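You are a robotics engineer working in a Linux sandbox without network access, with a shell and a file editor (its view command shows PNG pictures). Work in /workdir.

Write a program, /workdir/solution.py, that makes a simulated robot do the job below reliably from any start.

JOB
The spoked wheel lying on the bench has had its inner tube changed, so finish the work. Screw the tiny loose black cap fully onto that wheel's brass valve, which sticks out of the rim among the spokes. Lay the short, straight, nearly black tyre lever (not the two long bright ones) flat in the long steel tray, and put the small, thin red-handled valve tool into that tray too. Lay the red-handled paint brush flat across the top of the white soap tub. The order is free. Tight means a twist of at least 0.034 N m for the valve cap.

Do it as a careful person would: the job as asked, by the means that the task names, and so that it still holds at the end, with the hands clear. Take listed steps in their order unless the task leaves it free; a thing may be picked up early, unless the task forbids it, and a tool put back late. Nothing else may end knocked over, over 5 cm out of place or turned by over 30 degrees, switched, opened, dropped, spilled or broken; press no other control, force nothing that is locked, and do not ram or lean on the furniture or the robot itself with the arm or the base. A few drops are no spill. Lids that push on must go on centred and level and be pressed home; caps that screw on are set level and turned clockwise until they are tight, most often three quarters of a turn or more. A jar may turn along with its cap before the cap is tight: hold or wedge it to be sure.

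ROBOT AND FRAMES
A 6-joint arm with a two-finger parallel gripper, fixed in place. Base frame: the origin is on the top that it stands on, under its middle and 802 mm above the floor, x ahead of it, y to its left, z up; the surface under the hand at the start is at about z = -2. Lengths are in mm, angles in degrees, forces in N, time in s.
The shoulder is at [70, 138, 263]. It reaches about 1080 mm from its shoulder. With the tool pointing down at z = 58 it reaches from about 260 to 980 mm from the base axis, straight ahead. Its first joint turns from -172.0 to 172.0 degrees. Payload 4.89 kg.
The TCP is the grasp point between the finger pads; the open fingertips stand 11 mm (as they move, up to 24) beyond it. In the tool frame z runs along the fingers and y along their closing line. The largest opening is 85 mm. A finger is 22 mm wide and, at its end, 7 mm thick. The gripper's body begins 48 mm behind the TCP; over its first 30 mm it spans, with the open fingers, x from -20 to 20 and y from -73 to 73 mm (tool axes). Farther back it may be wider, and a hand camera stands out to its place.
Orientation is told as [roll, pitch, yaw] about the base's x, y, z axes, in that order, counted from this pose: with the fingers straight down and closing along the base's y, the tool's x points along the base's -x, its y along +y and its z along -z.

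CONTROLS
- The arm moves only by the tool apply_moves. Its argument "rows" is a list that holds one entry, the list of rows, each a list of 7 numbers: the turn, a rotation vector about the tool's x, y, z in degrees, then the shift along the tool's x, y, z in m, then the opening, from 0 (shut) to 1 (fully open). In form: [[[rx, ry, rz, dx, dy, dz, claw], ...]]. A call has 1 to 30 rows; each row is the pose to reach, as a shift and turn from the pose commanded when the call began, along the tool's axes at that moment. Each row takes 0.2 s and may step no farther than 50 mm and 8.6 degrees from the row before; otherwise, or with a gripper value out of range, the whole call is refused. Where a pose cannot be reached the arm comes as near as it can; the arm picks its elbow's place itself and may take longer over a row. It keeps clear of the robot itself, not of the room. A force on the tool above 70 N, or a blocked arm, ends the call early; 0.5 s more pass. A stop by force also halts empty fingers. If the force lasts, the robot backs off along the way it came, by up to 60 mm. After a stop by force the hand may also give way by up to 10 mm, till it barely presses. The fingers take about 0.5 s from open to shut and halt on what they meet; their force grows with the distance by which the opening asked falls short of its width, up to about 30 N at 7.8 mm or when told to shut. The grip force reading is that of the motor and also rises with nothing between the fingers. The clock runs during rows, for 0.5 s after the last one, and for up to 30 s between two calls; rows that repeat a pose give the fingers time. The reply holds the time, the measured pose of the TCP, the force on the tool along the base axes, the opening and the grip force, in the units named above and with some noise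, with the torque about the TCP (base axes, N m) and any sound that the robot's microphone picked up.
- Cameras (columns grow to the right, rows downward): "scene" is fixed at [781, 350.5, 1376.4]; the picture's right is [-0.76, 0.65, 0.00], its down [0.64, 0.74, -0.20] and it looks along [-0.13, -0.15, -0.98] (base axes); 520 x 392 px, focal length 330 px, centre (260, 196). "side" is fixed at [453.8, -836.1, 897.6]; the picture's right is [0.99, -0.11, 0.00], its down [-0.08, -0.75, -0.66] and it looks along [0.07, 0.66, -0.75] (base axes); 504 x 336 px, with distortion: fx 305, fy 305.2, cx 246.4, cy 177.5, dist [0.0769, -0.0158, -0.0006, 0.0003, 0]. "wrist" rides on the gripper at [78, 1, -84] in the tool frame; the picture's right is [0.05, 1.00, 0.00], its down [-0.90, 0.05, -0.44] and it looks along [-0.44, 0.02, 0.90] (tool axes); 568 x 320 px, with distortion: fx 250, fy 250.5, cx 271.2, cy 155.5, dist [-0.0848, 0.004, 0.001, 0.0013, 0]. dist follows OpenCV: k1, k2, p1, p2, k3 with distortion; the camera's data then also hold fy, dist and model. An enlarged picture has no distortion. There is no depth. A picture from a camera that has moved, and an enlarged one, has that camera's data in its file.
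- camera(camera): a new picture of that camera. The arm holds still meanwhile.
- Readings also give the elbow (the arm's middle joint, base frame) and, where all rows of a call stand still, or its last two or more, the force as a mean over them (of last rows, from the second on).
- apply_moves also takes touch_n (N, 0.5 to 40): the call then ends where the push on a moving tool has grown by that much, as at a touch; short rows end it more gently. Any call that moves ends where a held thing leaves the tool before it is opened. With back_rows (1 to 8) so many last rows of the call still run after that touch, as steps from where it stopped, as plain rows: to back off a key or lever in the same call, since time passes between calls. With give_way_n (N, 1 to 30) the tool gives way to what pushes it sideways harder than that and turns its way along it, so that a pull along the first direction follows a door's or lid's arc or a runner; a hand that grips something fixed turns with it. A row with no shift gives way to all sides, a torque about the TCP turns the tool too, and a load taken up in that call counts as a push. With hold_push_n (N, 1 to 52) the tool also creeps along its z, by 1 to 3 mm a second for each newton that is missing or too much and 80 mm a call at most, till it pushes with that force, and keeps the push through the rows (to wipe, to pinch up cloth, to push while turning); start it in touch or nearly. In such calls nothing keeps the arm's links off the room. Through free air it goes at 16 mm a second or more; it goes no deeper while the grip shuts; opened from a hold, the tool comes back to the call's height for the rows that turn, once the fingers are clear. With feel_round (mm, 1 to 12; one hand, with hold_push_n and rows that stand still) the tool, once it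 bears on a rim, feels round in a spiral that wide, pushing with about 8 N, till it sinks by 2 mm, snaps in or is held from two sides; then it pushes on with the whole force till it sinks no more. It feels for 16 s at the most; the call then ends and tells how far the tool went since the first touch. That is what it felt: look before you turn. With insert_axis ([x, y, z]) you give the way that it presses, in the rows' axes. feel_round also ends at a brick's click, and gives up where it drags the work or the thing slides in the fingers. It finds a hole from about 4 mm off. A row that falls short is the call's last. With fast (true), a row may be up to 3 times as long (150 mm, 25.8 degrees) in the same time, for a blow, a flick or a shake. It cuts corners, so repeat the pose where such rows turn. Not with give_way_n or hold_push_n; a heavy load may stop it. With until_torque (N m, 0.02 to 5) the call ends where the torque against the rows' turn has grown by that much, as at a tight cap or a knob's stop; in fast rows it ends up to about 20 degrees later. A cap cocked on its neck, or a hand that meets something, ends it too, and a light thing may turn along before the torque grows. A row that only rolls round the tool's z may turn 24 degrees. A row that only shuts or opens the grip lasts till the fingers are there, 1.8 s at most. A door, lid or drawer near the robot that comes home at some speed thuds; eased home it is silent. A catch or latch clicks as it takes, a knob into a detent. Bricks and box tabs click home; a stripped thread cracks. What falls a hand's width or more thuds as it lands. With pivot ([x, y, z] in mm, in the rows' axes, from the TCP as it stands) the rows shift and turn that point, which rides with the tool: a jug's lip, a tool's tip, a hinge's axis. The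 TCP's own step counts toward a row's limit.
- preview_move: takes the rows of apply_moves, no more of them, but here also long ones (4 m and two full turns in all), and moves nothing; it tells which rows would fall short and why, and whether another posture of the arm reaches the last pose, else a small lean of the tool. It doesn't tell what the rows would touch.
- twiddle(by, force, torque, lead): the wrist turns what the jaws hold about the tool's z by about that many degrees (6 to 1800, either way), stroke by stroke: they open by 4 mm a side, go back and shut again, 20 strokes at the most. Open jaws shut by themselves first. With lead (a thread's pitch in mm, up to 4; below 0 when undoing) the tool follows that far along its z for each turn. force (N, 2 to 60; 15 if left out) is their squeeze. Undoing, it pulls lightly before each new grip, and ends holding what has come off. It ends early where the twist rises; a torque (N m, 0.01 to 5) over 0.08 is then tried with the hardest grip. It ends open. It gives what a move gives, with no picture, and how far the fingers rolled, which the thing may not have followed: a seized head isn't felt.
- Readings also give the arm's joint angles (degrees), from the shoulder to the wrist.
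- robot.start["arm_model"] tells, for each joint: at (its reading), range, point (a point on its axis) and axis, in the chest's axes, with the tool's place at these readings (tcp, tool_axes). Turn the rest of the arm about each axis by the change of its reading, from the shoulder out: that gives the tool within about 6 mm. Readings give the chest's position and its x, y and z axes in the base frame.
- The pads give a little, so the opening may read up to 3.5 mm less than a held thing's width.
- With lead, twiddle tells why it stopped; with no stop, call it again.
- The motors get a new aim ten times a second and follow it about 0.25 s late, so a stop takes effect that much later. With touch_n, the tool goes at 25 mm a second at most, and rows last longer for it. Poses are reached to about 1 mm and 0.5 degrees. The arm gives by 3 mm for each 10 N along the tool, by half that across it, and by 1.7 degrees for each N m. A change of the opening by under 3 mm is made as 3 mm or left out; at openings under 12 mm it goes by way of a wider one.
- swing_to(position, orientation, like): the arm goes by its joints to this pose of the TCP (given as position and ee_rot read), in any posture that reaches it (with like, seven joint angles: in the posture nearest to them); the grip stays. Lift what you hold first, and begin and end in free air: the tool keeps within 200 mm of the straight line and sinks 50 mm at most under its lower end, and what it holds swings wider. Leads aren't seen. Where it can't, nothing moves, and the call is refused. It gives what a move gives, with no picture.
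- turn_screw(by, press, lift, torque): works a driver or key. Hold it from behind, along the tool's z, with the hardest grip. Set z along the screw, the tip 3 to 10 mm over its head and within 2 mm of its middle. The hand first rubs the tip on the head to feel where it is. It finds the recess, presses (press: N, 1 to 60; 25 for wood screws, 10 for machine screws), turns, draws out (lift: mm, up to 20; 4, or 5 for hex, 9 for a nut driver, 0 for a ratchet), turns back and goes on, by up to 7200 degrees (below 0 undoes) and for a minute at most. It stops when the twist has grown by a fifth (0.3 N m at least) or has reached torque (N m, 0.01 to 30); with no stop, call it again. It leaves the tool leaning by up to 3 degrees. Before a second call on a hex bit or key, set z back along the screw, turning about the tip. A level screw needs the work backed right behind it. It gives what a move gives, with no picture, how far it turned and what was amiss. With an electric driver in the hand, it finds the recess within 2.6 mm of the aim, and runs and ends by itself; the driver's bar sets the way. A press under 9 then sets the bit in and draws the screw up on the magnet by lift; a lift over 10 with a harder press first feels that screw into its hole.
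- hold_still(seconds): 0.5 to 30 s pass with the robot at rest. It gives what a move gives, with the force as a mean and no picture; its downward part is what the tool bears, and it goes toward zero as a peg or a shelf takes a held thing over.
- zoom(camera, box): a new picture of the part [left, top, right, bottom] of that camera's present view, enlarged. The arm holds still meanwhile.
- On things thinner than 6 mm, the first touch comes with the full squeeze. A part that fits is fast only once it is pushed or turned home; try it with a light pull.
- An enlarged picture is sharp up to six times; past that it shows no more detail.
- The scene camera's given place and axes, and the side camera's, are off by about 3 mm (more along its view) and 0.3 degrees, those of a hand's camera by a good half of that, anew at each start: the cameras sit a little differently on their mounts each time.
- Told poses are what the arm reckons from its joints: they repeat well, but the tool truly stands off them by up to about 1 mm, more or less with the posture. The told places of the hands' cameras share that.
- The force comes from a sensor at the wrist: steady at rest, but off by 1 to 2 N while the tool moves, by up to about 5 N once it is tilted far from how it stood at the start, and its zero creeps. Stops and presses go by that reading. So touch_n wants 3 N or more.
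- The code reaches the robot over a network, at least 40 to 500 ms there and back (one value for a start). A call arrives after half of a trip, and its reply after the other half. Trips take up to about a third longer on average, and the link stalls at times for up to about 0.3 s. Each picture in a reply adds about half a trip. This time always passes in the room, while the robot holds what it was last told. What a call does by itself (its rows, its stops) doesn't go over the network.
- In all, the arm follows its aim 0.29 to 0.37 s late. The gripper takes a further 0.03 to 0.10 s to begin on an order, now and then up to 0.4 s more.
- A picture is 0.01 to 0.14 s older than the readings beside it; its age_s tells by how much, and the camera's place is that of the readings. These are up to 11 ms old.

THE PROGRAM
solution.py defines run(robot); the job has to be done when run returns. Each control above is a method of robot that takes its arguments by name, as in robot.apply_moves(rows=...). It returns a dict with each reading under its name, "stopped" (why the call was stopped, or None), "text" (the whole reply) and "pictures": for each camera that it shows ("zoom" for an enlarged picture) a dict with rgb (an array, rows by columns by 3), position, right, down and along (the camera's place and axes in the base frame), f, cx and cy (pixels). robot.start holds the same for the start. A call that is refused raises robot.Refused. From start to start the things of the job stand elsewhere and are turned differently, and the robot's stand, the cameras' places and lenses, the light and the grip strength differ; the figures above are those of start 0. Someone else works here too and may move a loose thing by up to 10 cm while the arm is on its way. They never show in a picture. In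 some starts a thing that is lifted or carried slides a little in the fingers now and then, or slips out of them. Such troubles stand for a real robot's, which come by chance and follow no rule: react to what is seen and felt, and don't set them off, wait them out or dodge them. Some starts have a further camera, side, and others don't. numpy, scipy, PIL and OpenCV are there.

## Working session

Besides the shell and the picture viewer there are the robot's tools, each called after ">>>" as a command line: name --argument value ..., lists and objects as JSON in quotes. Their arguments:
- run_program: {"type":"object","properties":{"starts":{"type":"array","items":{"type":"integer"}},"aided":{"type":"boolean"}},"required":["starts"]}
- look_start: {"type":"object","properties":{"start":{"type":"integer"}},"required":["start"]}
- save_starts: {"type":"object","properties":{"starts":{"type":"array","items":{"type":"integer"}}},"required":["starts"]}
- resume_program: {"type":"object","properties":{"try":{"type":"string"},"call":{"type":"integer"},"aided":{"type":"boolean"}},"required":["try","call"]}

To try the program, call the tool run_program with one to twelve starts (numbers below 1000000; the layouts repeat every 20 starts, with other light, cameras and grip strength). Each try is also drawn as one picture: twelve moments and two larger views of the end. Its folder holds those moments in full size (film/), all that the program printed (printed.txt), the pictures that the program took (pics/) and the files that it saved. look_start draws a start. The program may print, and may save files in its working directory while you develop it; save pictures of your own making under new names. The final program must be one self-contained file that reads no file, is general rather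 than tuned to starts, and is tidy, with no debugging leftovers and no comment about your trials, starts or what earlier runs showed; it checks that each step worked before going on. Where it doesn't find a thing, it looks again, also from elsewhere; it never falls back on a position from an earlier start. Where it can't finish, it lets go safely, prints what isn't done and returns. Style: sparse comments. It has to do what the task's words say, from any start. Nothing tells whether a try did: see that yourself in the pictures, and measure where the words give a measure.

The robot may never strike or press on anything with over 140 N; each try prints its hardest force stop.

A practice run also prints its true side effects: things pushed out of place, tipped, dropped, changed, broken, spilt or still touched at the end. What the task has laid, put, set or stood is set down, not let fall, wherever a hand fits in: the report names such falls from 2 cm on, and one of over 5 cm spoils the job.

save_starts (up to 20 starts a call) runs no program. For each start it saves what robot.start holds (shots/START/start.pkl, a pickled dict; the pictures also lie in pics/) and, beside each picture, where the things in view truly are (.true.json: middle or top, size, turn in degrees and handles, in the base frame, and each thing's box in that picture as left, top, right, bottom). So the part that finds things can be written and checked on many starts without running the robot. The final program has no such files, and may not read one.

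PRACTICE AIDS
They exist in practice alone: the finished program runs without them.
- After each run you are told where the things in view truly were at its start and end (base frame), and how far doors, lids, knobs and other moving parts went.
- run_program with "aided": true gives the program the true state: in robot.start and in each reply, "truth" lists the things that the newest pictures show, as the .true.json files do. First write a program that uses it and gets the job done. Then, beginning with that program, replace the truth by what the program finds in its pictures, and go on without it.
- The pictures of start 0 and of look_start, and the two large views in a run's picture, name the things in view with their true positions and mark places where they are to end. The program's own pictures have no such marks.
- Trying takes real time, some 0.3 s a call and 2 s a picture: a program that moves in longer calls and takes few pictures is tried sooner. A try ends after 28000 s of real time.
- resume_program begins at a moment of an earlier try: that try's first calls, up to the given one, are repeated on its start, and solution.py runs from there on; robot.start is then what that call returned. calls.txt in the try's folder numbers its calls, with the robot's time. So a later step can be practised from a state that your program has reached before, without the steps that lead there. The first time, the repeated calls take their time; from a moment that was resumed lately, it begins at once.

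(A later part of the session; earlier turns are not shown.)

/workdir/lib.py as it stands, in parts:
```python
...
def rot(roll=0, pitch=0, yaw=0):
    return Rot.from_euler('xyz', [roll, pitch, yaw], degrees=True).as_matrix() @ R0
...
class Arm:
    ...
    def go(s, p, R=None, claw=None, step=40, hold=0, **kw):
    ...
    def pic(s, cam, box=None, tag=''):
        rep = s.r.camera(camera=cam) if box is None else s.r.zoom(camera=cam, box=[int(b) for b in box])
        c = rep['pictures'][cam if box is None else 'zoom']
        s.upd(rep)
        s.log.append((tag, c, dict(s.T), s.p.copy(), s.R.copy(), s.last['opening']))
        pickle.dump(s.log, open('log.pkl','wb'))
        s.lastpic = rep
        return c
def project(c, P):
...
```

View /workdir/pics/a.png

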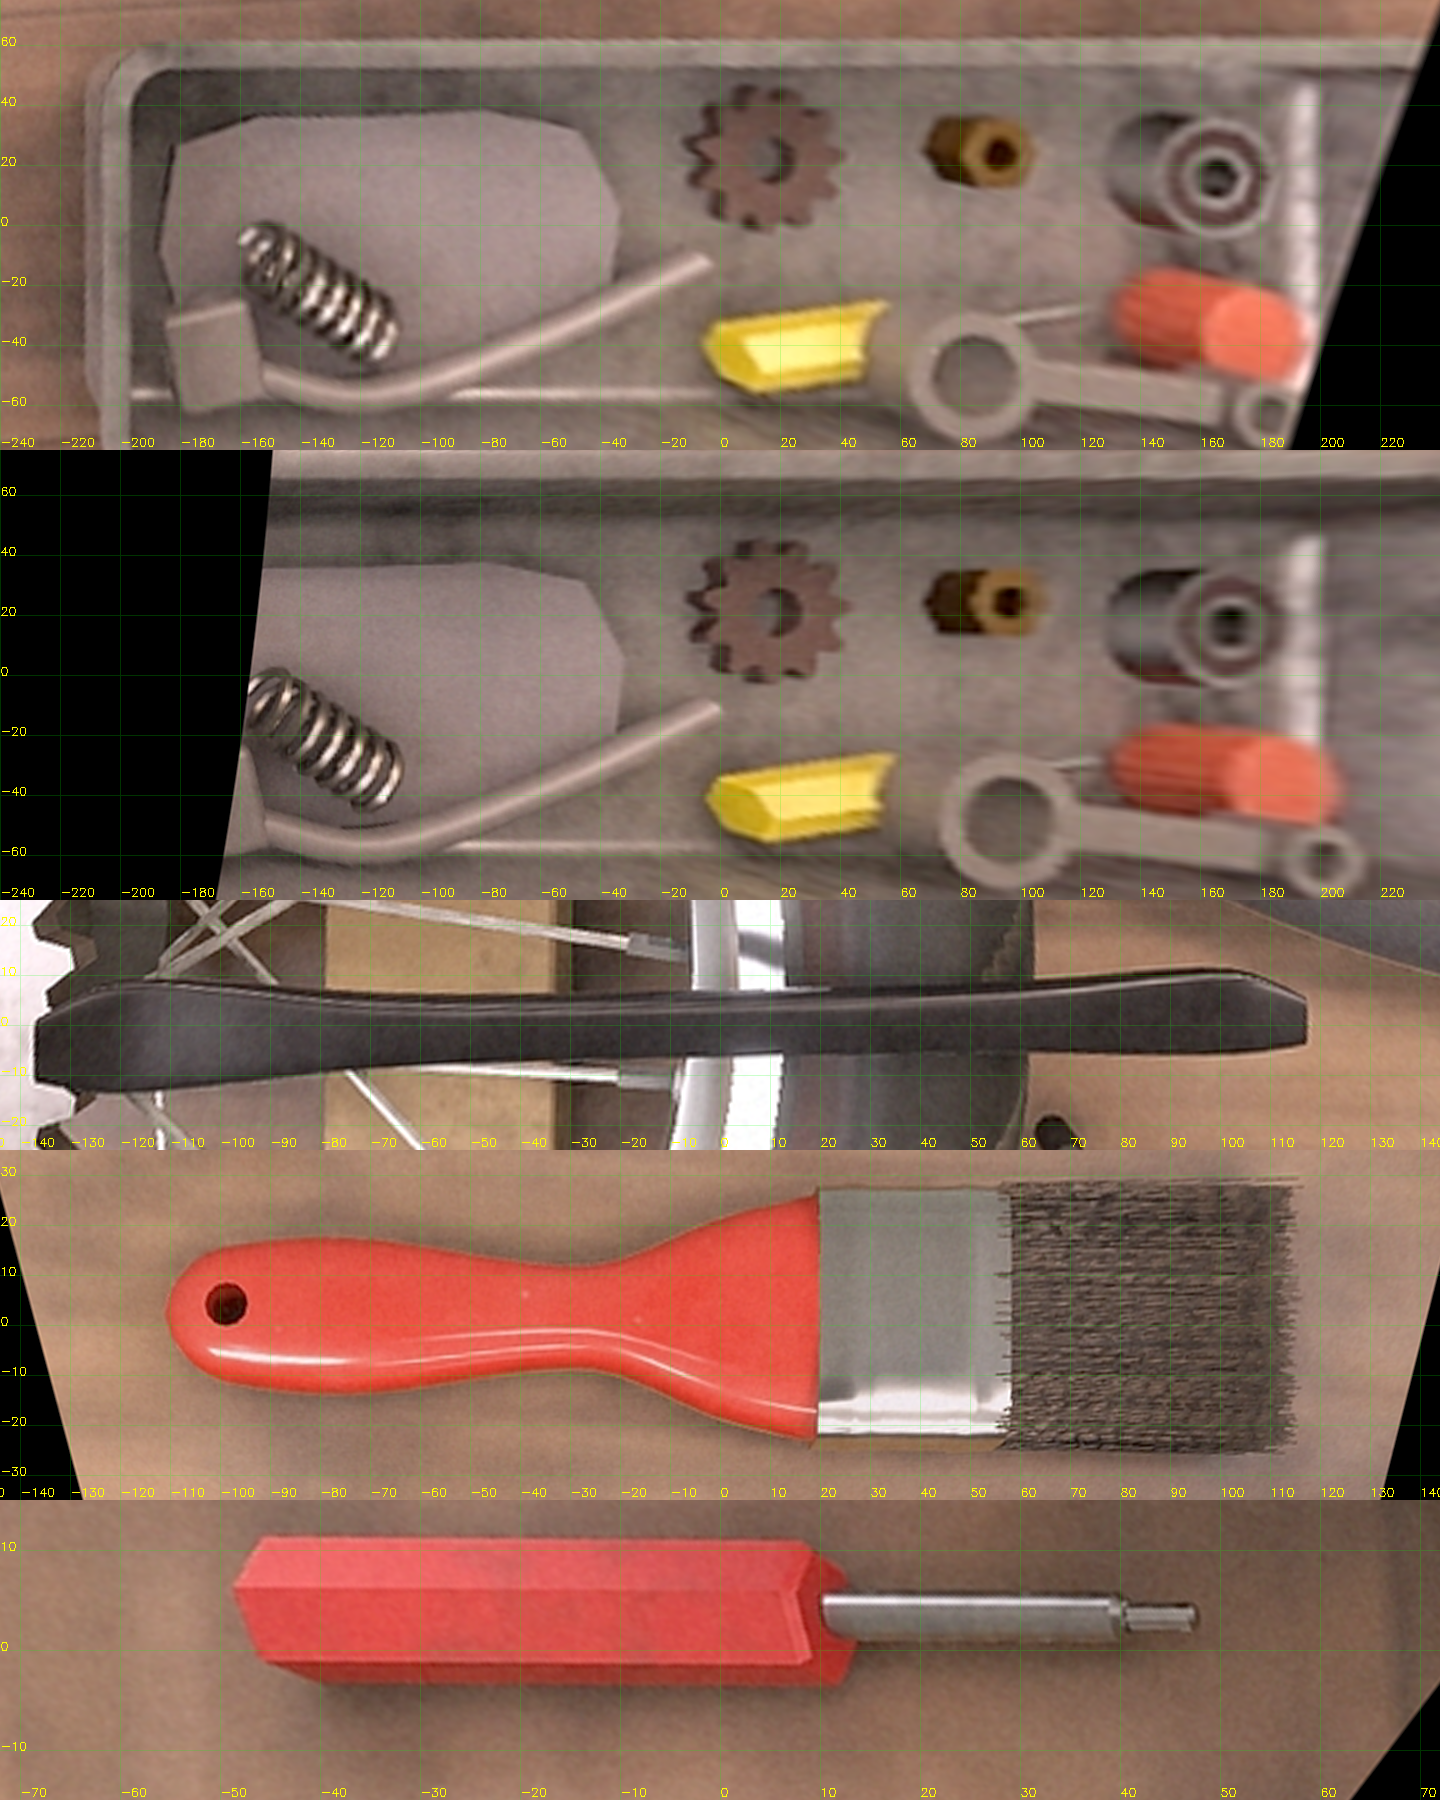

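```bash
cd /workdir
cat lib.py > solution.py; cat >> solution.py <<'E'
def run(robot):
    a = Arm(robot); T=a.T
    def U(d): return np.array([np.cos(np.radians(d)), np.sin(np.radians(d)), 0])
    def az(p): return np.degrees(np.arctan2(p[1], p[0]-60))
    st = robot.start['pictures']['wrist']; p0,Rs=a.p.copy(),a.R.copy()
    def zoomat(P, half, tag):
        c=dict(st); M=a.R@Rs.T
        for k in ('right','down','along'): c[k]=M@st[k]
        c['position']=a.p+M@(st['position']-p0)
        q = project(c, P); q=np.clip(q,[half,half*.56],[568-half,320-half*.56])
        a.pic('wrist', [q[0]-half, q[1]-half*.56, q[0]+half, q[1]+half*.56], tag)
    w=T['rear wheel']; c=np.array(w['centre']); zb=T['long steel tray']['foot_top_z'][0]; c[2]=zb
    Z=np.array([0,0,1.])
    a.go(520*U((az(c)+az(a.p))/2)+Z*380)
    k=az(c)-55; a.go(520*U(k)+Z*380, rot(0,0,k))
    a.pic('scene',None,'scene')
    if 'side' in robot.start['pictures']: a.pic('side',None,'side')
    for j in range(3):
        for i in range(3): a.pic('scene',[i*172,j*130,i*172+176,j*130+132],'tile')
    v=c+171*U(w['yaw']-85)+Z*112; k=az(v)-15
    a.go(v+Z*110, rot(0,0,k)); a.pic('wrist',None,'valve_far')
    if 'valve pin' in T: v=np.array(T['valve pin']['centre'])+Z*3
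    zoomat(v,110,'valve_mid')
    for d,h,t in ((-120,50,0),(-40,50,20),(40,50,0),(120,50,20)):
        R=rot(0,t,k+d); a.go(v-R[:,2]*h, R); zoomat(v,48,'valve')
    a.pic('wrist',None,'valve_full')
    l=np.array(T['worn tyre lever']['centre'])
    a.go(l+Z*110, rot(0,0,w['yaw']-90)); a.pic('wrist',None,'lever')
    a.go(l+Z*110+U(w['yaw']-90)*90, rot(0,25,w['yaw']-90)); a.pic('wrist',None,'lever')
    def inward(p):
        y=np.degrees(np.arctan2(c[1]-p[1],c[0]-p[0])); k=az(p)-11
        return k+np.clip((y-k+180)%360-180,-150,150)
    cur=[w['yaw']-90]
    def to(p,y,t=0):
        a.go((a.cp+p)/2+Z*20, rot(0,0,(y+cur[0])/2)); a.go(p,rot(0,t,y)); cur[0]=y
    p=c+340*U(w['yaw']-18); to(p+Z*170, inward(p)); a.pic('wrist',None,'cap_far')
    if 'valve cap' in T:
        p=np.array(T['valve cap']['centre']); zoomat(p,100,'cap_mid')
        for d in (0,1):
            y=inward(p); y-=d*70*np.sign(y-az(p)); to(p+Z*150,y); zoomat(p,48,'cap')
    p=np.array(T['red valve tool']['centre']); q=p*min(1,930/np.linalg.norm(p)); to(q+Z*165, inward(p)); a.pic('wrist',None,'tool'); zoomat(p,130,'tool_zoom')
    p=np.array(T['long steel tray']['centre']); q=p*min(1,980/np.linalg.norm(p)); y=(T['long steel tray']['yaw']-90-az(p)+90)%180-90+az(p)
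    to(q+Z*200, y, -15); a.pic('wrist',None,'tray')
    to(q+Z*130, az(p), -15); a.pic('wrist',None,'tray')
    p=np.array(T['soap brush']['centre']); q=p*min(1,930/np.linalg.norm(p)); to(q+Z*170, az(p)-30); a.pic('wrist',None,'brush')
    a.go(q*[.8,.8,0]+Z*300)
    p=np.array(T['tyre soap tub']['centre']); to(p*[1.1,1.1,0]+Z*290, az(p)-20); a.pic('wrist',None,'tub')
E
sed -i "s/        pickle.dump(s.log, open('log.pkl','wb'))/        pickle.dump(s.log[-1], open('log.pkl','ab'))/" solution.py
```

```text
(no output)
```

>>> run_program --starts '[21,22,23,24,26,27,28,31,33,35,37,38]' --aided true

```text
start 21: the program ran to its end; ended at 66 s after 56 calls; force stops 0; side effects: driver is still touched; picture: runs/007_start21/film.png
truly, at the start (base frame, mm): worn tyre lever middle [455.0, 307.0, 106.0], turned 86.0 degrees; steel tray top [733.0, 806.0, -4.0], turned 90.0 degrees; rear wheel middle [442.0, 107.0, 66.0], turned 86.0 degrees; red valve tool middle [633.0, 456.0, -2.0], turned 26.0 degrees; long steel tray middle [733.0, 806.0, 17.0], turned 90.0 degrees; soap brush middle [352.0, 726.0, 1.0], turned -95.0 degrees; tyre soap tub middle [113.0, 302.0, 10.0], turned 13.0 degrees; second length of the rear tyre bead middle [326.0, 308.0, 90.0], turned to -0.0 degrees (shut 0.0, open 85.0); cordless impact wrench middle [65.0, 446.0, 136.0], turned 138.0 degrees; third length of the rear tyre bead middle [258.0, 248.0, 90.0], turned to -0.0 degrees (shut 0.0, open 85.0); first length of the rear tyre bead middle [412.0, 337.0, 90.0], turned to -0.0 degrees (shut 0.0, open 85.0); fourth length of the rear tyre bead middle [217.0, 167.0, 90.0], turned to -0.0 degrees (shut 0.0, open 85.0); impact socket middle [-10.0, 513.0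, 195.0], turned to -0.0 degrees (shut 0.0, open 360.0); sixteenth length of the rear tyre bead middle [502.0, 331.0, 90.0], turned to -0.0 degrees (shut 0.0, open 85.0); sprocket nut middle [416.0, 136.0, 119.0], turned 86.0 degrees; battery pack middle [72.0, 439.0, 19.0], turned 138.0 degrees
truly, at the end (base frame, mm): worn tyre lever middle [455.0, 307.0, 106.0], turned 86.0 degrees; steel tray top [733.0, 806.0, -4.0], turned 90.0 degrees; rear wheel middle [442.0, 107.0, 66.0], turned 86.0 degrees; red valve tool middle [633.0, 456.0, -2.0], turned 26.0 degrees; long steel tray middle [733.0, 806.0, 17.0], turned 90.0 degrees; soap brush middle [352.0, 726.0, 1.0], turned -95.0 degrees; tyre soap tub middle [113.0, 302.0, 10.0], turned 13.0 degrees; impact socket middle [-28.0, 494.0, 198.0], turned to 0.0 degrees (shut 0.0, open 360.0); impact wrench trigger middle [33.0, 447.0, 151.0], slid to -0.0 (shut 0.0, open 7.0); impact wrench direction switch middle [57.0, 429.0, 164.0], slid to 0.0 (shut 0.0, open 8.0); cordless impact wrench middle [52.0, 432.0, 140.0], turned 138.0 degrees; battery pack middle [70.0, 437.0, 24.0], turned 138.0 degrees; battery pack middle [62.0, 733.0, 65.0], turned 86.0 degrees; battery charger middle [87.0, 731.0, 15.0], turned 86.0 degrees; battery charger plug middle [-51.0, 811.0, 102.0], turned 86.0 degrees; battery charger cord middle [-23.0, 797.0, 17.0]
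truly, parts that move: second length of the rear tyre bead turns from 0 (shut) to 85 (open) degrees: -0 at the start, -0 to -0 on the way, -0 at the end; third length of the rear tyre bead turns from 0 (shut) to 85 (open) degrees: -0 at the start, -0 to -0 on the way, -0 at the end; first length of the rear tyre bead turns from 0 (shut) to 85 (open) degrees: -0 at the start, -0 to -0 on the way, -0 at the end; fourth length of the rear tyre bead turns from 0 (shut) to 85 (open) degrees: -0 at the start, -0 to -0 on the way, -0 at the end; impact socket turns from 0 (shut) to 360 (open) degrees: -0 at the start, -0 to -0 on the way, 0 at the end; sixteenth length of the rear tyre bead turns from 0 (shut) to 85 (open) degrees: -0 at the start, -0 to -0 on the way, -0 at the end; fifteenth length of the rear tyre bead turns from 0 (shut) to 85 (open) degrees: -0 at the start, -0 to -0 on the way, -0 at the end; eighth length of the rear tyre bead turns from 0 (shut) to 85 (open) degrees: -0 at the start, -0 to -0 on the way, -0 at the end

start 22: the program ran to its end; ended at 66 s after 56 calls; force stops 0; side effects: none; picture: runs/007_start22/film.png
truly, at the start (base frame, mm): worn tyre lever middle [615.0, -6.0, 108.0], turned 45.0 degrees; steel tray top [1043.0, 123.0, 0.0], turned 55.0 degrees; rear wheel middle [473.0, -148.0, 68.0], turned 45.0 degrees; red valve tool middle [865.0, -125.0, 2.0], turned -7.0 degrees; long steel tray middle [1043.0, 123.0, 21.0], turned 55.0 degrees; soap brush middle [872.0, 438.0, 4.0], turned -128.0 degrees; tyre soap tub middle [307.0, 187.0, 13.0], turned 54.0 degrees; sprocket nut middle [512.0, -148.0, 121.0], turned 45.0 degrees; sixteenth length of the rear tyre bead middle [666.0, -18.0, 92.0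], turned to -0.0 degrees (shut 0.0, open 85.0); sprocket nut middle [473.0, -109.0, 121.0], turned 45.0 degrees; first length of the rear tyre bead middle [601.0, 46.0, 92.0], turned to -0.0 degrees (shut 0.0, open 85.0); fifteenth length of the rear tyre bead middle [701.0, -102.0, 92.0], turned to -0.0 degrees (shut 0.0, open 85.0); rear sprocket middle [473.0, -148.0, 114.0], turned 45.0 degrees; second length of the rear tyre bead middle [517.0, 80.0, 92.0], turned to -0.0 degrees (shut 0.0, open 85.0); sprocket nut middle [473.0, -187.0, 121.0], turned 45.0 degrees; sprocket nut middle [434.0, -149.0, 121.0], turned 45.0 degrees
truly, at the end (base frame, mm): worn tyre lever middle [615.0, -6.0, 108.0], turned 45.0 degrees; steel tray top [1043.0, 123.0, 0.0], turned 55.0 degrees; rear wheel middle [473.0, -148.0, 68.0], turned 45.0 degrees; red valve tool middle [865.0, -125.0, 2.0], turned -7.0 degrees; long steel tray middle [1043.0, 123.0, 21.0], turned 55.0 degrees; soap brush middle [872.0, 438.0, 4.0], turned -128.0 degrees; tyre soap tub middle [307.0, 187.0, 13.0], turned 54.0 degrees; third length of the rear tyre bead middle [427.0, 79.0, 92.0], turned to -0.0 degrees (shut 0.0, open 85.0); cordless impact wrench middle [451.0, 473.0, 140.0], turned 98.0 degrees; impact wrench direction switch middle [456.0, 468.0, 163.0], slid to 0.0 (shut 0.0, open 8.0); fourth length of the rear tyre bead middle [343.0, 44.0, 92.0], turned to -0.0 degrees (shut 0.0, open 85.0); impact wrench trigger middle [448.0, 497.0, 151.0], slid to -0.0 (shut 0.0, open 7.0); second length of the rear tyre bead middle [517.0, 80.0, 92.0], turned to -0.0 degrees (shut 0.0, open 85.0); fifth length of the rear tyre bead middle [279.0, -20.0, 92.0], turned to -0.0 degrees (shut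 0.0, open 85.0); battery pack middle [453.0, 463.0, 23.0], turned 98.0 degrees; impact socket middle [438.0, 573.0, 198.0], turned to -0.0 degrees (shut 0.0, open 360.0)
truly, parts that move: sixteenth length of the rear tyre bead turns from 0 (shut) to 85 (open) degrees: -0 at the start, -0 to -0 on the way, -0 at the end; first length of the rear tyre bead turns from 0 (shut) to 85 (open) degrees: -0 at the start, -0 to -0 on the way, -0 at the end; fifteenth length of the rear tyre bead turns from 0 (shut) to 85 (open) degrees: -0 at the start, -0 to -0 on the way, -0 at the end; second length of the rear tyre bead turns from 0 (shut) to 85 (open) degrees: -0 at the start, -0 to -0 on the way, -0 at the end; ninth length of the rear tyre bead turns from 0 (shut) to 85 (open) degrees: -0 at the start, -0 to -0 on the way, -0 at the end; eighth length of the rear tyre bead turns from 0 (shut) to 85 (open) degrees: -0 at the start, -0 to -0 on the way, -0 at the end; tenth length of the rear tyre bead turns from 0 (shut) to 85 (open) degrees: -0 at the start, -0 to -0 on the way, -0 at the end; seventh length of the rear tyre bead turns from 0 (shut) to 85 (open) degrees: -0 at the start, -0 to -0 on the way, -0 at the end

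start 23: the program ran to its end; ended at 65 s after 56 calls; force stops 0; side effects: none; picture: runs/007_start23/film.png
truly, at the start (base frame, mm): worn tyre lever middle [605.0, -16.0, 104.0], turned 46.0 degrees; steel tray top [1019.0, 188.0, -5.0], turned 45.0 degrees; rear wheel middle [466.0, -160.0, 64.0], turned 46.0 degrees; red valve tool middle [785.0, -142.0, -3.0], turned 76.0 degrees; long steel tray middle [1019.0, 188.0, 16.0], turned 45.0 degrees; soap brush middle [936.0, 502.0, 1.0], turned -176.0 degrees; tyre soap tub middle [303.0, 198.0, 8.0], turned 170.0 degrees; impact socket middle [427.0, 449.0, 193.0], turned to -0.0 degrees (shut 0.0, open 360.0); impact wrench trigger middle [393.0, 380.0, 146.0], slid to -0.0 (shut 0.0, open 7.0); cordless impact wrench middle [383.0, 359.0, 135.0], turned 64.0 degrees; battery pack middle [577.0, 564.0, 63.0], turned 46.0 degrees; battery pack middle [378.0, 350.0, 18.0], turned 64.0 degrees; battery charger plug middle [540.0, 696.0, 101.0], turned 46.0 degrees; battery charger middle [595.0, 546.0, 13.0], turned 46.0 degrees
truly, at the end (base frame, mm): worn tyre lever middle [605.0, -16.0, 104.0], turned 46.0 degrees; steel tray top [1019.0, 188.0, -5.0], turned 45.0 degrees; rear wheel middle [466.0, -160.0, 64.0], turned 46.0 degrees; red valve tool middle [785.0, -142.0, -3.0], turned 76.0 degrees; long steel tray middle [1019.0, 188.0, 16.0], turned 45.0 degrees; soap brush middle [936.0, 502.0, 1.0], turned -176.0 degrees; tyre soap tub middle [303.0, 198.0, 8.0], turned 170.0 degrees; impact wrench direction switch middle [384.0, 351.0, 158.0], slid to 0.0 (shut 0.0, open 8.0); cordless impact wrench middle [383.0, 359.0, 135.0], turned 64.0 degrees; impact wrench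 trigger middle [393.0, 380.0, 146.0], slid to -0.0 (shut 0.0, open 7.0); impact socket middle [427.0, 449.0, 193.0], turned to -0.0 degrees (shut 0.0, open 360.0); battery pack middle [378.0, 350.0, 18.0], turned 64.0 degrees; third length of the rear tyre bead middle [416.0, 67.0, 87.0], turned to -0.0 degrees (shut 0.0, open 85.0); fourth length of the rear tyre bead middle [333.0, 30.0, 87.0], turned to -0.0 degrees (shut 0.0, open 85.0); second length of the rear tyre bead middle [507.0, 69.0, 87.0], turned to -0.0 degrees (shut 0.0, open 85.0); fifth length of the rear tyre bead middle [270.0, -36.0, 87.0], turned to -0.0 degrees (shut 0.0, open 85.0)
truly, parts that move: impact socket turns from 0 (shut) to 360 (open) degrees: -0 at the start, -0 to -0 on the way, -0 at the end; impact wrench trigger slides from 0 (shut) to 7 (open) mm: -0 at the start, -0 to -0 on the way, -0 at the end; second length of the rear tyre bead turns from 0 (shut) to 85 (open) degrees: -0 at the start, -0 to -0 on the way, -0 at the end; third length of the rear tyre bead turns from 0 (shut) to 85 (open) degrees: -0 at the start, -0 to -0 on the way, -0 at the end; first length of the rear tyre bead turns from 0 (shut) to 85 (open) degrees: -0 at the start, -0 to -0 on the way, -0 at the end; fourth length of the rear tyre bead turns from 0 (shut) to 85 (open) degrees: -0 at the start, -0 to -0 on the way, -0 at the end; sixteenth length of the rear tyre bead turns from 0 (shut) to 85 (open) degrees: -0 at the start, -0 to -0 on the way, -0 at the end; eighth length of the rear tyre bead turns from 0 (shut) to 85 (open) degrees: -0 at the start, -0 to -0 on the way, -0 at the end

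start 24: the program ran to its end; ended at 79 s after 56 calls; force stops 0; side effects: none; picture: runs/007_start24/film.png
truly, at the start (base frame, mm): worn tyre lever middle [608.0, 29.0, 105.0], turned 47.0 degrees; steel tray top [1025.0, 139.0, -4.0], turned -140.0 degrees; rear wheel middle [472.0, -117.0, 65.0], turned 47.0 degrees; red valve tool middle [814.0, -127.0, -2.0], turned 104.0 degrees; long steel tray middle [1025.0, 139.0, 17.0], turned -140.0 degrees; soap brush middle [832.0, 467.0, 0.0], turned 45.0 degrees; tyre soap tub middle [246.0, 365.0, 9.0], turned 45.0 degrees; sprocket nut middle [474.0, -156.0, 118.0], turned 47.0 degrees; sprocket nut middle [511.0, -116.0, 118.0], turned 47.0 degrees; rear sprocket middle [472.0, -117.0, 111.0], turned 47.0 degrees; sprocket nut middle [433.0, -119.0, 118.0], turned 47.0 degrees; sprocket nut middle [471.0, -79.0, 118.0], turned 47.0 degrees; twelfth length of the rear tyre bead middle [609.0, -306.0, 89.0], turned to -0.0 degrees (shut 0.0, open 85.0); eleventh length of the rear tyre bead middle [527.0, -344.0, 89.0], turned to -0.0 degrees (shut 0.0, open 85.0); thirteenth length of the rear tyre bead middle [670.0, -239.0, 89.0], turned to -0.0 degrees (shut 0.0, open 85.0); tenth length of the rear tyre bead middle [436.0, -347.0, 89.0], turned to -0.0 degrees (shut 0.0, open 85.0)
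truly, at the end (base frame, mm): worn tyre lever middle [608.0, 29.0, 105.0], turned 47.0 degrees; steel tray top [1025.0, 139.0, -4.0], turned -140.0 degrees; rear wheel middle [472.0, -117.0, 65.0], turned 47.0 degrees; red valve tool middle [814.0, -127.0, -2.0], turned 104.0 degrees; long steel tray middle [1025.0, 139.0, 17.0], turned -140.0 degrees; soap brush middle [832.0, 467.0, 0.0], turned 45.0 degrees; tyre soap tub middle [246.0, 365.0, 9.0], turned 45.0 degrees; impact wrench direction switch middle [440.0, 437.0, 159.0], slid to 0.0 (shut 0.0, open 8.0); cordless impact wrench middle [439.0, 444.0, 136.0], turned 66.0 degrees; impact wrench trigger middle [449.0, 466.0, 147.0], slid to -0.0 (shut 0.0, open 7.0); impact socket middle [480.0, 536.0, 194.0], turned to -0.0 degrees (shut 0.0, open 360.0); battery pack middle [435.0, 435.0, 19.0], turned 66.0 degrees; battery pack middle [571.0, 608.0, 64.0], turned 47.0 degrees; battery charger plug middle [531.0, 740.0, 102.0], turned 47.0 degrees; battery charger middle [589.0, 591.0, 14.0], turned 47.0 degrees; third length of the rear tyre bead middle [418.0, 109.0, 89.0], turned to -0.0 degrees (shut 0.0, open 85.0)
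truly, parts that move: twelfth length of the rear tyre bead turns from 0 (shut) to 85 (open) degrees: -0 at the start, -0 to -0 on the way, -0 at the end; eleventh length of the rear tyre bead turns from 0 (shut) to 85 (open) degrees: -0 at the start, -0 to -0 on the way, -0 at the end; thirteenth length of the rear tyre bead turns from 0 (shut) to 85 (open) degrees: -0 at the start, -0 to -0 on the way, -0 at the end; tenth length of the rear tyre bead turns from 0 (shut) to 85 (open) degrees: -0 at the start, -0 to -0 on the way, -0 at the end; ninth length of the rear tyre bead turns from 0 (shut) to 85 (open) degrees: -0 at the start, -0 to -0 on the way, -0 at the end; eighth length of the rear tyre bead turns from 0 (shut) to 85 (open) degrees: -0 at the start, -0 to -0 on the way, -0 at the end; seventh length of the rear tyre bead turns from 0 (shut) to 85 (open) degrees: -0 at the start, -0 to -0 on the way, -0 at the end; fourteenth length of the rear tyre bead turns from 0 (shut) to 85 (open) degrees: -0 at the start, -0 to -0 on the way, -0 at the end

start 26: the program ran to its end; ended at 67 s after 56 calls; force stops 0; side effects: none; picture: runs/007_start26/film.png
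truly, at the start (base frame, mm): worn tyre lever middle [599.0, 21.0, 104.0], turned 46.0 degrees; steel tray top [1025.0, 271.0, -5.0], turned 47.0 degrees; rear wheel middle [459.0, -123.0, 64.0], turned 46.0 degrees; red valve tool middle [807.0, -168.0, -3.0], turned -17.0 degrees; long steel tray middle [1025.0, 271.0, 16.0], turned 47.0 degrees; soap brush middle [737.0, 325.0, 0.0], turned -100.0 degrees; tyre soap tub middle [524.0, 389.0, 9.0], turned 132.0 degrees; second length of the rear tyre bead middle [501.0, 106.0, 88.0], turned to -0.0 degrees (shut 0.0, open 85.0); third length of the rear tyre bead middle [411.0, 104.0, 88.0], turned to -0.0 degrees (shut 0.0, open 85.0); first length of the rear tyre bead middle [586.0, 72.0, 88.0], turned to -0.0 degrees (shut 0.0, open 85.0); sprocket nut middle [459.0, -84.0, 117.0], turned 46.0 degrees; fourth length of the rear tyre bead middle [327.0, 68.0, 88.0], turned to -0.0 degrees (shut 0.0, open 85.0); sixteenth length of the rear tyre bead middle [651.0, 9.0, 88.0], turned to -0.0 degrees (shut 0.0, open 85.0); sprocket nut middle [498.0, -122.0, 117.0], turned 46.0 degrees; rear sprocket middle [460.0, -123.0, 110.0], turned 46.0 degrees; sprocket nut middle [420.0, -124.0, 117.0], turned 46.0 degrees
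truly, at the end (base frame, mm): worn tyre lever middle [599.0, 21.0, 104.0], turned 46.0 degrees; steel tray top [1025.0, 271.0, -5.0], turned 47.0 degrees; rear wheel middle [459.0, -123.0, 64.0], turned 46.0 degrees; red valve tool middle [807.0, -168.0, -3.0], turned -17.0 degrees; long steel tray middle [1025.0, 271.0, 16.0], turned 47.0 degrees; soap brush middle [737.0, 325.0, 0.0], turned -100.0 degrees; tyre soap tub middle [524.0, 389.0, 9.0], turned 132.0 degrees; impact socket middle [519.0, 547.0, 194.0], turned to -0.0 degrees (shut 0.0, open 360.0); cordless impact wrench middle [437.0, 489.0, 135.0], turned 35.0 degrees; battery pack middle [575.0, 600.0, 64.0], turned 46.0 degrees; battery charger middle [593.0, 583.0, 14.0], turned 46.0 degrees; battery charger plug middle [539.0, 733.0, 101.0], turned 46.0 degrees; battery pack middle [429.0, 483.0, 18.0], turned 35.0 degrees; air chuck middle [728.0, 729.0, 148.0], turned 46.0 degrees; battery charger cord middle [552.0, 704.0, 16.0]; new inner tube middle [823.0, 388.0, 11.0]
truly, parts that move: second length of the rear tyre bead turns from 0 (shut) to 85 (open) degrees: -0 at the start, -0 to -0 on the way, -0 at the end; third length of the rear tyre bead turns from 0 (shut) to 85 (open) degrees: -0 at the start, -0 to -0 on the way, -0 at the end; first length of the rear tyre bead turns from 0 (shut) to 85 (open) degrees: -0 at the start, -0 to -0 on the way, -0 at the end; fourth length of the rear tyre bead turns from 0 (shut) to 85 (open) degrees: -0 at the start, -0 to -0 on the way, -0 at the end; sixteenth length of the rear tyre bead turns from 0 (shut) to 85 (open) degrees: -0 at the start, -0 to -0 on the way, -0 at the end; ninth length of the rear tyre bead turns from 0 (shut)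 to 85 (open) degrees: -0 at the start, -0 to -0 on the way, -0 at the end; eighth length of the rear tyre bead turns from 0 (shut) to 85 (open) degrees: -0 at the start, -0 to -0 on the way, -0 at the end; tenth length of the rear tyre bead turns from 0 (shut) to 85 (open) degrees: -0 at the start, -0 to -0 on the way, -0 at the end

start 27: the program ran to its end; ended at 68 s after 56 calls; force stops 0; side effects: none; picture: runs/007_start27/film.png
truly, at the start (base frame, mm): worn tyre lever middle [452.0, 378.0, 108.0], turned 86.0 degrees; steel tray top [711.0, 718.0, -2.0], turned 113.0 degrees; rear wheel middle [438.0, 179.0, 68.0], turned 86.0 degrees; red valve tool middle [594.0, 499.0, 0.0], turned 159.0 degrees; long steel tray middle [711.0, 718.0, 19.0], turned 113.0 degrees; soap brush middle [377.0, 868.0, 2.0], turned 91.0 degrees; tyre soap tub middle [149.0, 581.0, 11.0], turned -95.0 degrees; second length of the rear tyre bead middle [322.0, 380.0, 91.0], turned to -0.0 degrees (shut 0.0, open 85.0); third length of the rear tyre bead middle [254.0, 321.0, 91.0], turned to -0.0 degrees (shut 0.0, open 85.0); first length of the rear tyre bead middle [408.0, 409.0, 91.0], turned to -0.0 degrees (shut 0.0, open 85.0); cordless impact wrench middle [3.0, 537.0, 138.0], turned 99.0 degrees; fourth length of the rear tyre bead middle [214.0, 239.0, 91.0], turned to -0.0 degrees (shut 0.0, open 85.0); impact socket middle [-13.0, 636.0, 196.0], turned to -0.0 degrees (shut 0.0, open 360.0); sprocket nut middle [413.0, 208.0, 121.0], turned 86.0 degrees; sixteenth length of the rear tyre bead middle [499.0, 403.0, 91.0], turned to -0.0 degrees (shut 0.0, open 85.0); fifth length of the rear tyre bead middle [208.0, 149.0, 91.0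], turned to -0.0 degrees (shut 0.0, open 85.0)
truly, at the end (base frame, mm): worn tyre lever middle [452.0, 378.0, 108.0], turned 86.0 degrees; steel tray top [711.0, 718.0, -2.0], turned 113.0 degrees; rear wheel middle [438.0, 179.0, 68.0], turned 86.0 degrees; red valve tool middle [594.0, 499.0, 0.0], turned 159.0 degrees; long steel tray middle [711.0, 718.0, 19.0], turned 113.0 degrees; soap brush middle [377.0, 868.0, 2.0], turned 91.0 degrees; tyre soap tub middle [149.0, 581.0, 11.0], turned -95.0 degrees; impact socket middle [-13.0, 636.0, 196.0], turned to -0.0 degrees (shut 0.0, open 360.0); cordless impact wrench middle [3.0, 537.0, 138.0], turned 99.0 degrees; battery pack middle [59.0, 806.0, 66.0], turned 86.0 degrees; battery charger middle [84.0, 804.0, 16.0], turned 86.0 degrees; battery pack middle [4.0, 527.0, 21.0], turned 99.0 degrees; battery charger plug middle [-54.0, 883.0, 104.0], turned 86.0 degrees; new inner tube middle [386.0, 804.0, 13.0]; air chuck middle [93.0, 1003.0, 151.0], turned 86.0 degrees; battery charger cord middle [-26.0, 870.0, 19.0]
truly, parts that move: second length of the rear tyre bead turns from 0 (shut) to 85 (open) degrees: -0 at the start, -0 to -0 on the way, -0 at the end; third length of the rear tyre bead turns from 0 (shut) to 85 (open) degrees: -0 at the start, -0 to -0 on the way, -0 at the end; first length of the rear tyre bead turns from 0 (shut) to 85 (open) degrees: -0 at the start, -0 to -0 on the way, -0 at the end; fourth length of the rear tyre bead turns from 0 (shut) to 85 (open) degrees: -0 at the start, -0 to -0 on the way, -0 at the end; impact socket turns from 0 (shut) to 360 (open) degrees: -0 at the start, -0 to -0 on the way, -0 at the end; sixteenth length of the rear tyre bead turns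 from 0 (shut) to 85 (open) degrees: -0 at the start, -0 to -0 on the way, -0 at the end; fifth length of the rear tyre bead turns from 0 (shut) to 85 (open) degrees: -0 at the start, -0 to -0 on the way, -0 at the end; ninth length of the rear tyre bead turns from 0 (shut) to 85 (open) degrees: -0 at the start, -0 to -0 on the way, -0 at the end

start 28: the program ran to its end; ended at 77 s after 56 calls; force stops 0; side effects: none; picture: runs/007_start28/film.png
truly, at the start (base frame, mm): worn tyre lever middle [452.0, 129.0, 105.0], turned 92.0 degrees; steel tray top [623.0, 518.0, -6.0], turned 87.0 degrees; rear wheel middle [457.0, -71.0, 65.0], turned 92.0 degrees; red valve tool middle [637.0, 193.0, -4.0], turned 92.0 degrees; long steel tray middle [623.0, 518.0, 15.0], turned 87.0 degrees; soap brush middle [321.0, 410.0, -1.0], turned -71.0 degrees; tyre soap tub middle [148.0, 359.0, 8.0], turned 106.0 degrees; sixteenth length of the rear tyre bead middle [496.0, 158.0, 88.0], turned to -0.0 degrees (shut 0.0, open 85.0); first length of the rear tyre bead middle [406.0, 156.0, 88.0], turned to -0.0 degrees (shut 0.0, open 85.0); fifteenth length of the rear tyre bead middle [581.0, 126.0, 88.0], turned to -0.0 degrees (shut 0.0, open 85.0); second length of the rear tyre bead middle [323.0, 119.0, 88.0], turned to -0.0 degrees (shut 0.0, open 85.0); fourteenth length of the rear tyre bead middle [647.0, 63.0, 88.0], turned to -0.0 degrees (shut 0.0, open 85.0); sprocket nut middle [484.0, -43.0, 117.0], turned 92.0 degrees; sprocket nut middle [429.0, -44.0, 117.0], turned 92.0 degrees; valve cap middle [538.0, 247.0, -2.0], turned 96.0 degrees; rear sprocket middle [457.0, -71.0, 110.0], turned 92.0 degrees
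truly, at the end (base frame, mm): worn tyre lever middle [452.0, 129.0, 105.0], turned 92.0 degrees; steel tray top [623.0, 518.0, -6.0], turned 87.0 degrees; rear wheel middle [457.0, -71.0, 65.0], turned 92.0 degrees; red valve tool middle [637.0, 193.0, -4.0], turned 92.0 degrees; long steel tray middle [623.0, 518.0, 15.0], turned 87.0 degrees; soap brush middle [321.0, 410.0, -1.0], turned -71.0 degrees; tyre soap tub middle [148.0, 359.0, 8.0], turned 106.0 degrees; impact wrench direction switch middle [25.0, 334.0, 158.0], slid to 0.0 (shut 0.0, open 8.0); cordless impact wrench middle [18.0, 337.0, 134.0], turned 124.0 degrees; impact socket middle [-38.0, 420.0, 193.0], turned to -0.0 degrees (shut 0.0, open 360.0); battery pack middle [21.0, 517.0, 63.0], turned 92.0 degrees; battery pack middle [24.0, 328.0, 17.0], turned 124.0 degrees; battery charger middle [46.0, 518.0, 13.0], turned 92.0 degrees; new inner tube middle [346.0, 546.0, 10.0]; battery charger plug middle [-99.0, 584.0, 100.0], turned 92.0 degrees; air chuck middle [35.0, 716.0, 147.0], turned 92.0 degrees
truly, parts that move: sixteenth length of the rear tyre bead turns from 0 (shut) to 85 (open) degrees: -0 at the start, -0 to -0 on the way, -0 at the end; first length of the rear tyre bead turns from 0 (shut) to 85 (open) degrees: -0 at the start, -0 to -0 on the way, -0 at the end; fifteenth length of the rear tyre bead turns from 0 (shut) to 85 (open) degrees: -0 at the start, -0 to -0 on the way, -0 at the end; second length of the rear tyre bead turns from 0 (shut) to 85 (open) degrees: -0 at the start, -0 to -0 on the way, -0 at the end; fourteenth length of the rear tyre bead turns from 0 (shut) to 85 (open) degrees: -0 at the start, -0 to -0 on the way, -0 at the end; seventh length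 of the rear tyre bead turns from 0 (shut) to 85 (open) degrees: -0 at the start, -0 to -0 on the way, -0 at the end; eighth length of the rear tyre bead turns from 0 (shut) to 85 (open) degrees: -0 at the start, -0 to -0 on the way, -0 at the end; sixth length of the rear tyre bead turns from 0 (shut) to 85 (open) degrees: -0 at the start, -0 to -0 on the way, -0 at the end

start 31: the program ran to its end; ended at 83 s after 56 calls; force stops 0; side effects: none; picture: runs/007_start31/film.png
truly, at the start (base frame, mm): worn tyre lever middle [628.0, 65.0, 112.0], turned 48.0 degrees; steel tray top [1024.0, 290.0, 2.0], turned 52.0 degrees; rear wheel middle [494.0, -84.0, 72.0], turned 48.0 degrees; red valve tool middle [877.0, -84.0, 4.0], turned -122.0 degrees; long steel tray middle [1024.0, 290.0, 23.0], turned 52.0 degrees; soap brush middle [932.0, 498.0, 6.0], turned -149.0 degrees; tyre soap tub middle [319.0, 285.0, 15.0], turned -57.0 degrees; impact wrench direction switch middle [477.0, 497.0, 165.0], slid to 0.0 (shut 0.0, open 8.0); cordless impact wrench middle [483.0, 501.0, 142.0], turned 0.0 degrees; impact wrench trigger middle [507.0, 501.0, 153.0], slid to -0.0 (shut 0.0, open 7.0); impact socket middle [583.0, 501.0, 200.0], turned to -0.0 degrees (shut 0.0, open 360.0); battery pack middle [473.0, 501.0, 25.0], turned 0.0 degrees; third length of the rear tyre bead middle [437.0, 142.0, 96.0], turned to -0.0 degrees (shut 0.0, open 85.0); second length of the rear tyre bead middle [528.0, 146.0, 96.0], turned to -0.0 degrees (shut 0.0, open 85.0); battery pack middle [584.0, 643.0, 70.0], turned 48.0 degrees; fourth length of the rear tyre bead middle [355.0, 103.0, 96.0], turned to -0.0 degrees (shut 0.0, open 85.0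)
truly, at the end (base frame, mm): worn tyre lever middle [628.0, 65.0, 112.0], turned 48.0 degrees; steel tray top [1024.0, 290.0, 2.0], turned 52.0 degrees; rear wheel middle [494.0, -84.0, 72.0], turned 48.0 degrees; red valve tool middle [877.0, -84.0, 4.0], turned -122.0 degrees; long steel tray middle [1024.0, 290.0, 23.0], turned 52.0 degrees; soap brush middle [932.0, 498.0, 6.0], turned -149.0 degrees; tyre soap tub middle [319.0, 285.0, 15.0], turned -57.0 degrees; impact wrench direction switch middle [477.0, 497.0, 165.0], slid to 0.0 (shut 0.0, open 8.0); cordless impact wrench middle [483.0, 501.0, 142.0], turned 0.0 degrees; impact wrench trigger middle [507.0, 501.0, 153.0], slid to -0.0 (shut 0.0, open 7.0); impact socket middle [583.0, 501.0, 200.0], turned to -0.0 degrees (shut 0.0, open 360.0); battery pack middle [473.0, 501.0, 25.0], turned 0.0 degrees; third length of the rear tyre bead middle [437.0, 142.0, 96.0], turned to -0.0 degrees (shut 0.0, open 85.0); fourth length of the rear tyre bead middle [355.0, 103.0, 96.0], turned to -0.0 degrees (shut 0.0, open 85.0); second length of the rear tyre bead middle [528.0, 146.0, 96.0], turned to -0.0 degrees (shut 0.0, open 85.0); battery pack middle [584.0, 643.0, 70.0], turned 48.0 degrees
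truly, parts that move: impact wrench direction switch slides from 0 (shut) to 8 (open) mm: 0 at the start, 0 to 0 on the way, 0 at the end; impact wrench trigger slides from 0 (shut) to 7 (open) mm: -0 at the start, -0 to -0 on the way, -0 at the end; impact socket turns from 0 (shut) to 360 (open) degrees: -0 at the start, -0 to -0 on the way, -0 at the end; third length of the rear tyre bead turns from 0 (shut) to 85 (open) degrees: -0 at the start, -0 to -0 on the way, -0 at the end; second length of the rear tyre bead turns from 0 (shut) to 85 (open) degrees: -0 at the start, -0 to -0 on the way, -0 at the end; fourth length of the rear tyre bead turns from 0 (shut) to 85 (open) degrees: -0 at the start, -0 to -0 on the way, -0 at the end; first length of the rear tyre bead turns from 0 (shut) to 85 (open) degrees: -0 at the start, -0 to -0 on the way, -0 at the end; sixteenth length of the rear tyre bead turns from 0 (shut) to 85 (open) degrees: -0 at the start, -0 to -0 on the way, -0 at the end

start 33: the program ran to its end; ended at 60 s after 56 calls; force stops 0; side effects: none; picture: runs/007_start33/film.png
truly, at the start (base frame, mm): worn tyre lever middle [626.0, -39.0, 110.0], turned 39.0 degrees; steel tray top [1042.0, 58.0, -1.0], turned -151.0 degrees; rear wheel middle [470.0, -165.0, 70.0], turned 39.0 degrees; red valve tool middle [821.0, -228.0, 1.0], turned -115.0 degrees; long steel tray middle [1042.0, 58.0, 20.0], turned -151.0 degrees; soap brush middle [769.0, 240.0, 4.0], turned -117.0 degrees; tyre soap tub middle [400.0, 292.0, 13.0], turned -54.0 degrees; ninth length of the rear tyre bead middle [321.0, -344.0, 93.0], turned to -0.0 degrees (shut 0.0, open 85.0); tenth length of the rear tyre bead middle [401.0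, -387.0, 93.0], turned to -0.0 degrees (shut 0.0, open 85.0); sprocket nut middle [466.0, -204.0, 122.0], turned 39.0 degrees; eighth length of the rear tyre bead middle [264.0, -273.0, 93.0], turned to -0.0 degrees (shut 0.0, open 85.0); eleventh length of the rear tyre bead middle [491.0, -397.0, 93.0], turned to -0.0 degrees (shut 0.0, open 85.0); sprocket nut middle [431.0, -161.0, 122.0], turned 39.0 degrees; rear sprocket middle [470.0, -165.0, 115.0], turned 39.0 degrees; sprocket nut middle [509.0, -170.0, 122.0], turned 39.0 degrees; seventh length of the rear tyre bead middle [238.0, -186.0, 93.0], turned to -0.0 degrees (shut 0.0, open 85.0)
truly, at the end (base frame, mm): worn tyre lever middle [626.0, -39.0, 110.0], turned 39.0 degrees; steel tray top [1042.0, 58.0, -1.0], turned -151.0 degrees; rear wheel middle [470.0, -165.0, 70.0], turned 39.0 degrees; red valve tool middle [821.0, -228.0, 1.0], turned -115.0 degrees; long steel tray middle [1042.0, 58.0, 20.0], turned -151.0 degrees; soap brush middle [769.0, 240.0, 4.0], turned -117.0 degrees; tyre soap tub middle [400.0, 292.0, 13.0], turned -54.0 degrees; impact socket middle [555.0, 452.0, 198.0], turned to -0.0 degrees (shut 0.0, open 360.0); impact wrench trigger middle [535.0, 378.0, 151.0], slid to -0.0 (shut 0.0, open 7.0); impact wrench direction switch middle [531.0, 348.0, 163.0], slid to 0.0 (shut 0.0, open 8.0); cordless impact wrench middle [528.0, 355.0, 139.0], turned 75.0 degrees; battery pack middle [526.0, 345.0, 22.0], turned 75.0 degrees; battery pack middle [674.0, 538.0, 68.0], turned 39.0 degrees; battery charger middle [690.0, 519.0, 18.0], turned 39.0 degrees; battery charger plug middle [654.0, 674.0, 105.0], turned 39.0 degrees; battery charger cord middle [663.0, 644.0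, 20.0]
truly, parts that move: ninth length of the rear tyre bead turns from 0 (shut) to 85 (open) degrees: -0 at the start, -0 to -0 on the way, -0 at the end; tenth length of the rear tyre bead turns from 0 (shut) to 85 (open) degrees: -0 at the start, -0 to -0 on the way, -0 at the end; eighth length of the rear tyre bead turns from 0 (shut) to 85 (open) degrees: -0 at the start, -0 to -0 on the way, -0 at the end; eleventh length of the rear tyre bead turns from 0 (shut) to 85 (open) degrees: -0 at the start, -0 to -0 on the way, -0 at the end; seventh length of the rear tyre bead turns from 0 (shut) to 85 (open) degrees: -0 at the start, -0 to -0 on the way, -0 at the end; thirteenth length of the rear tyre bead turns from 0 (shut) to 85 (open) degrees: -0 at the start, -0 to -0 on the way, -0 at the end; twelfth length of the rear tyre bead turns from 0 (shut) to 85 (open) degrees: -0 at the start, -0 to -0 on the way, -0 at the end; fourteenth length of the rear tyre bead turns from 0 (shut) to 85 (open) degrees: -0 at the start, -0 to -0 on the way, -0 at the end

start 35: the program ran to its end; ended at 74 s after 56 calls; force stops 0; side effects: none; picture: runs/007_start35/film.png
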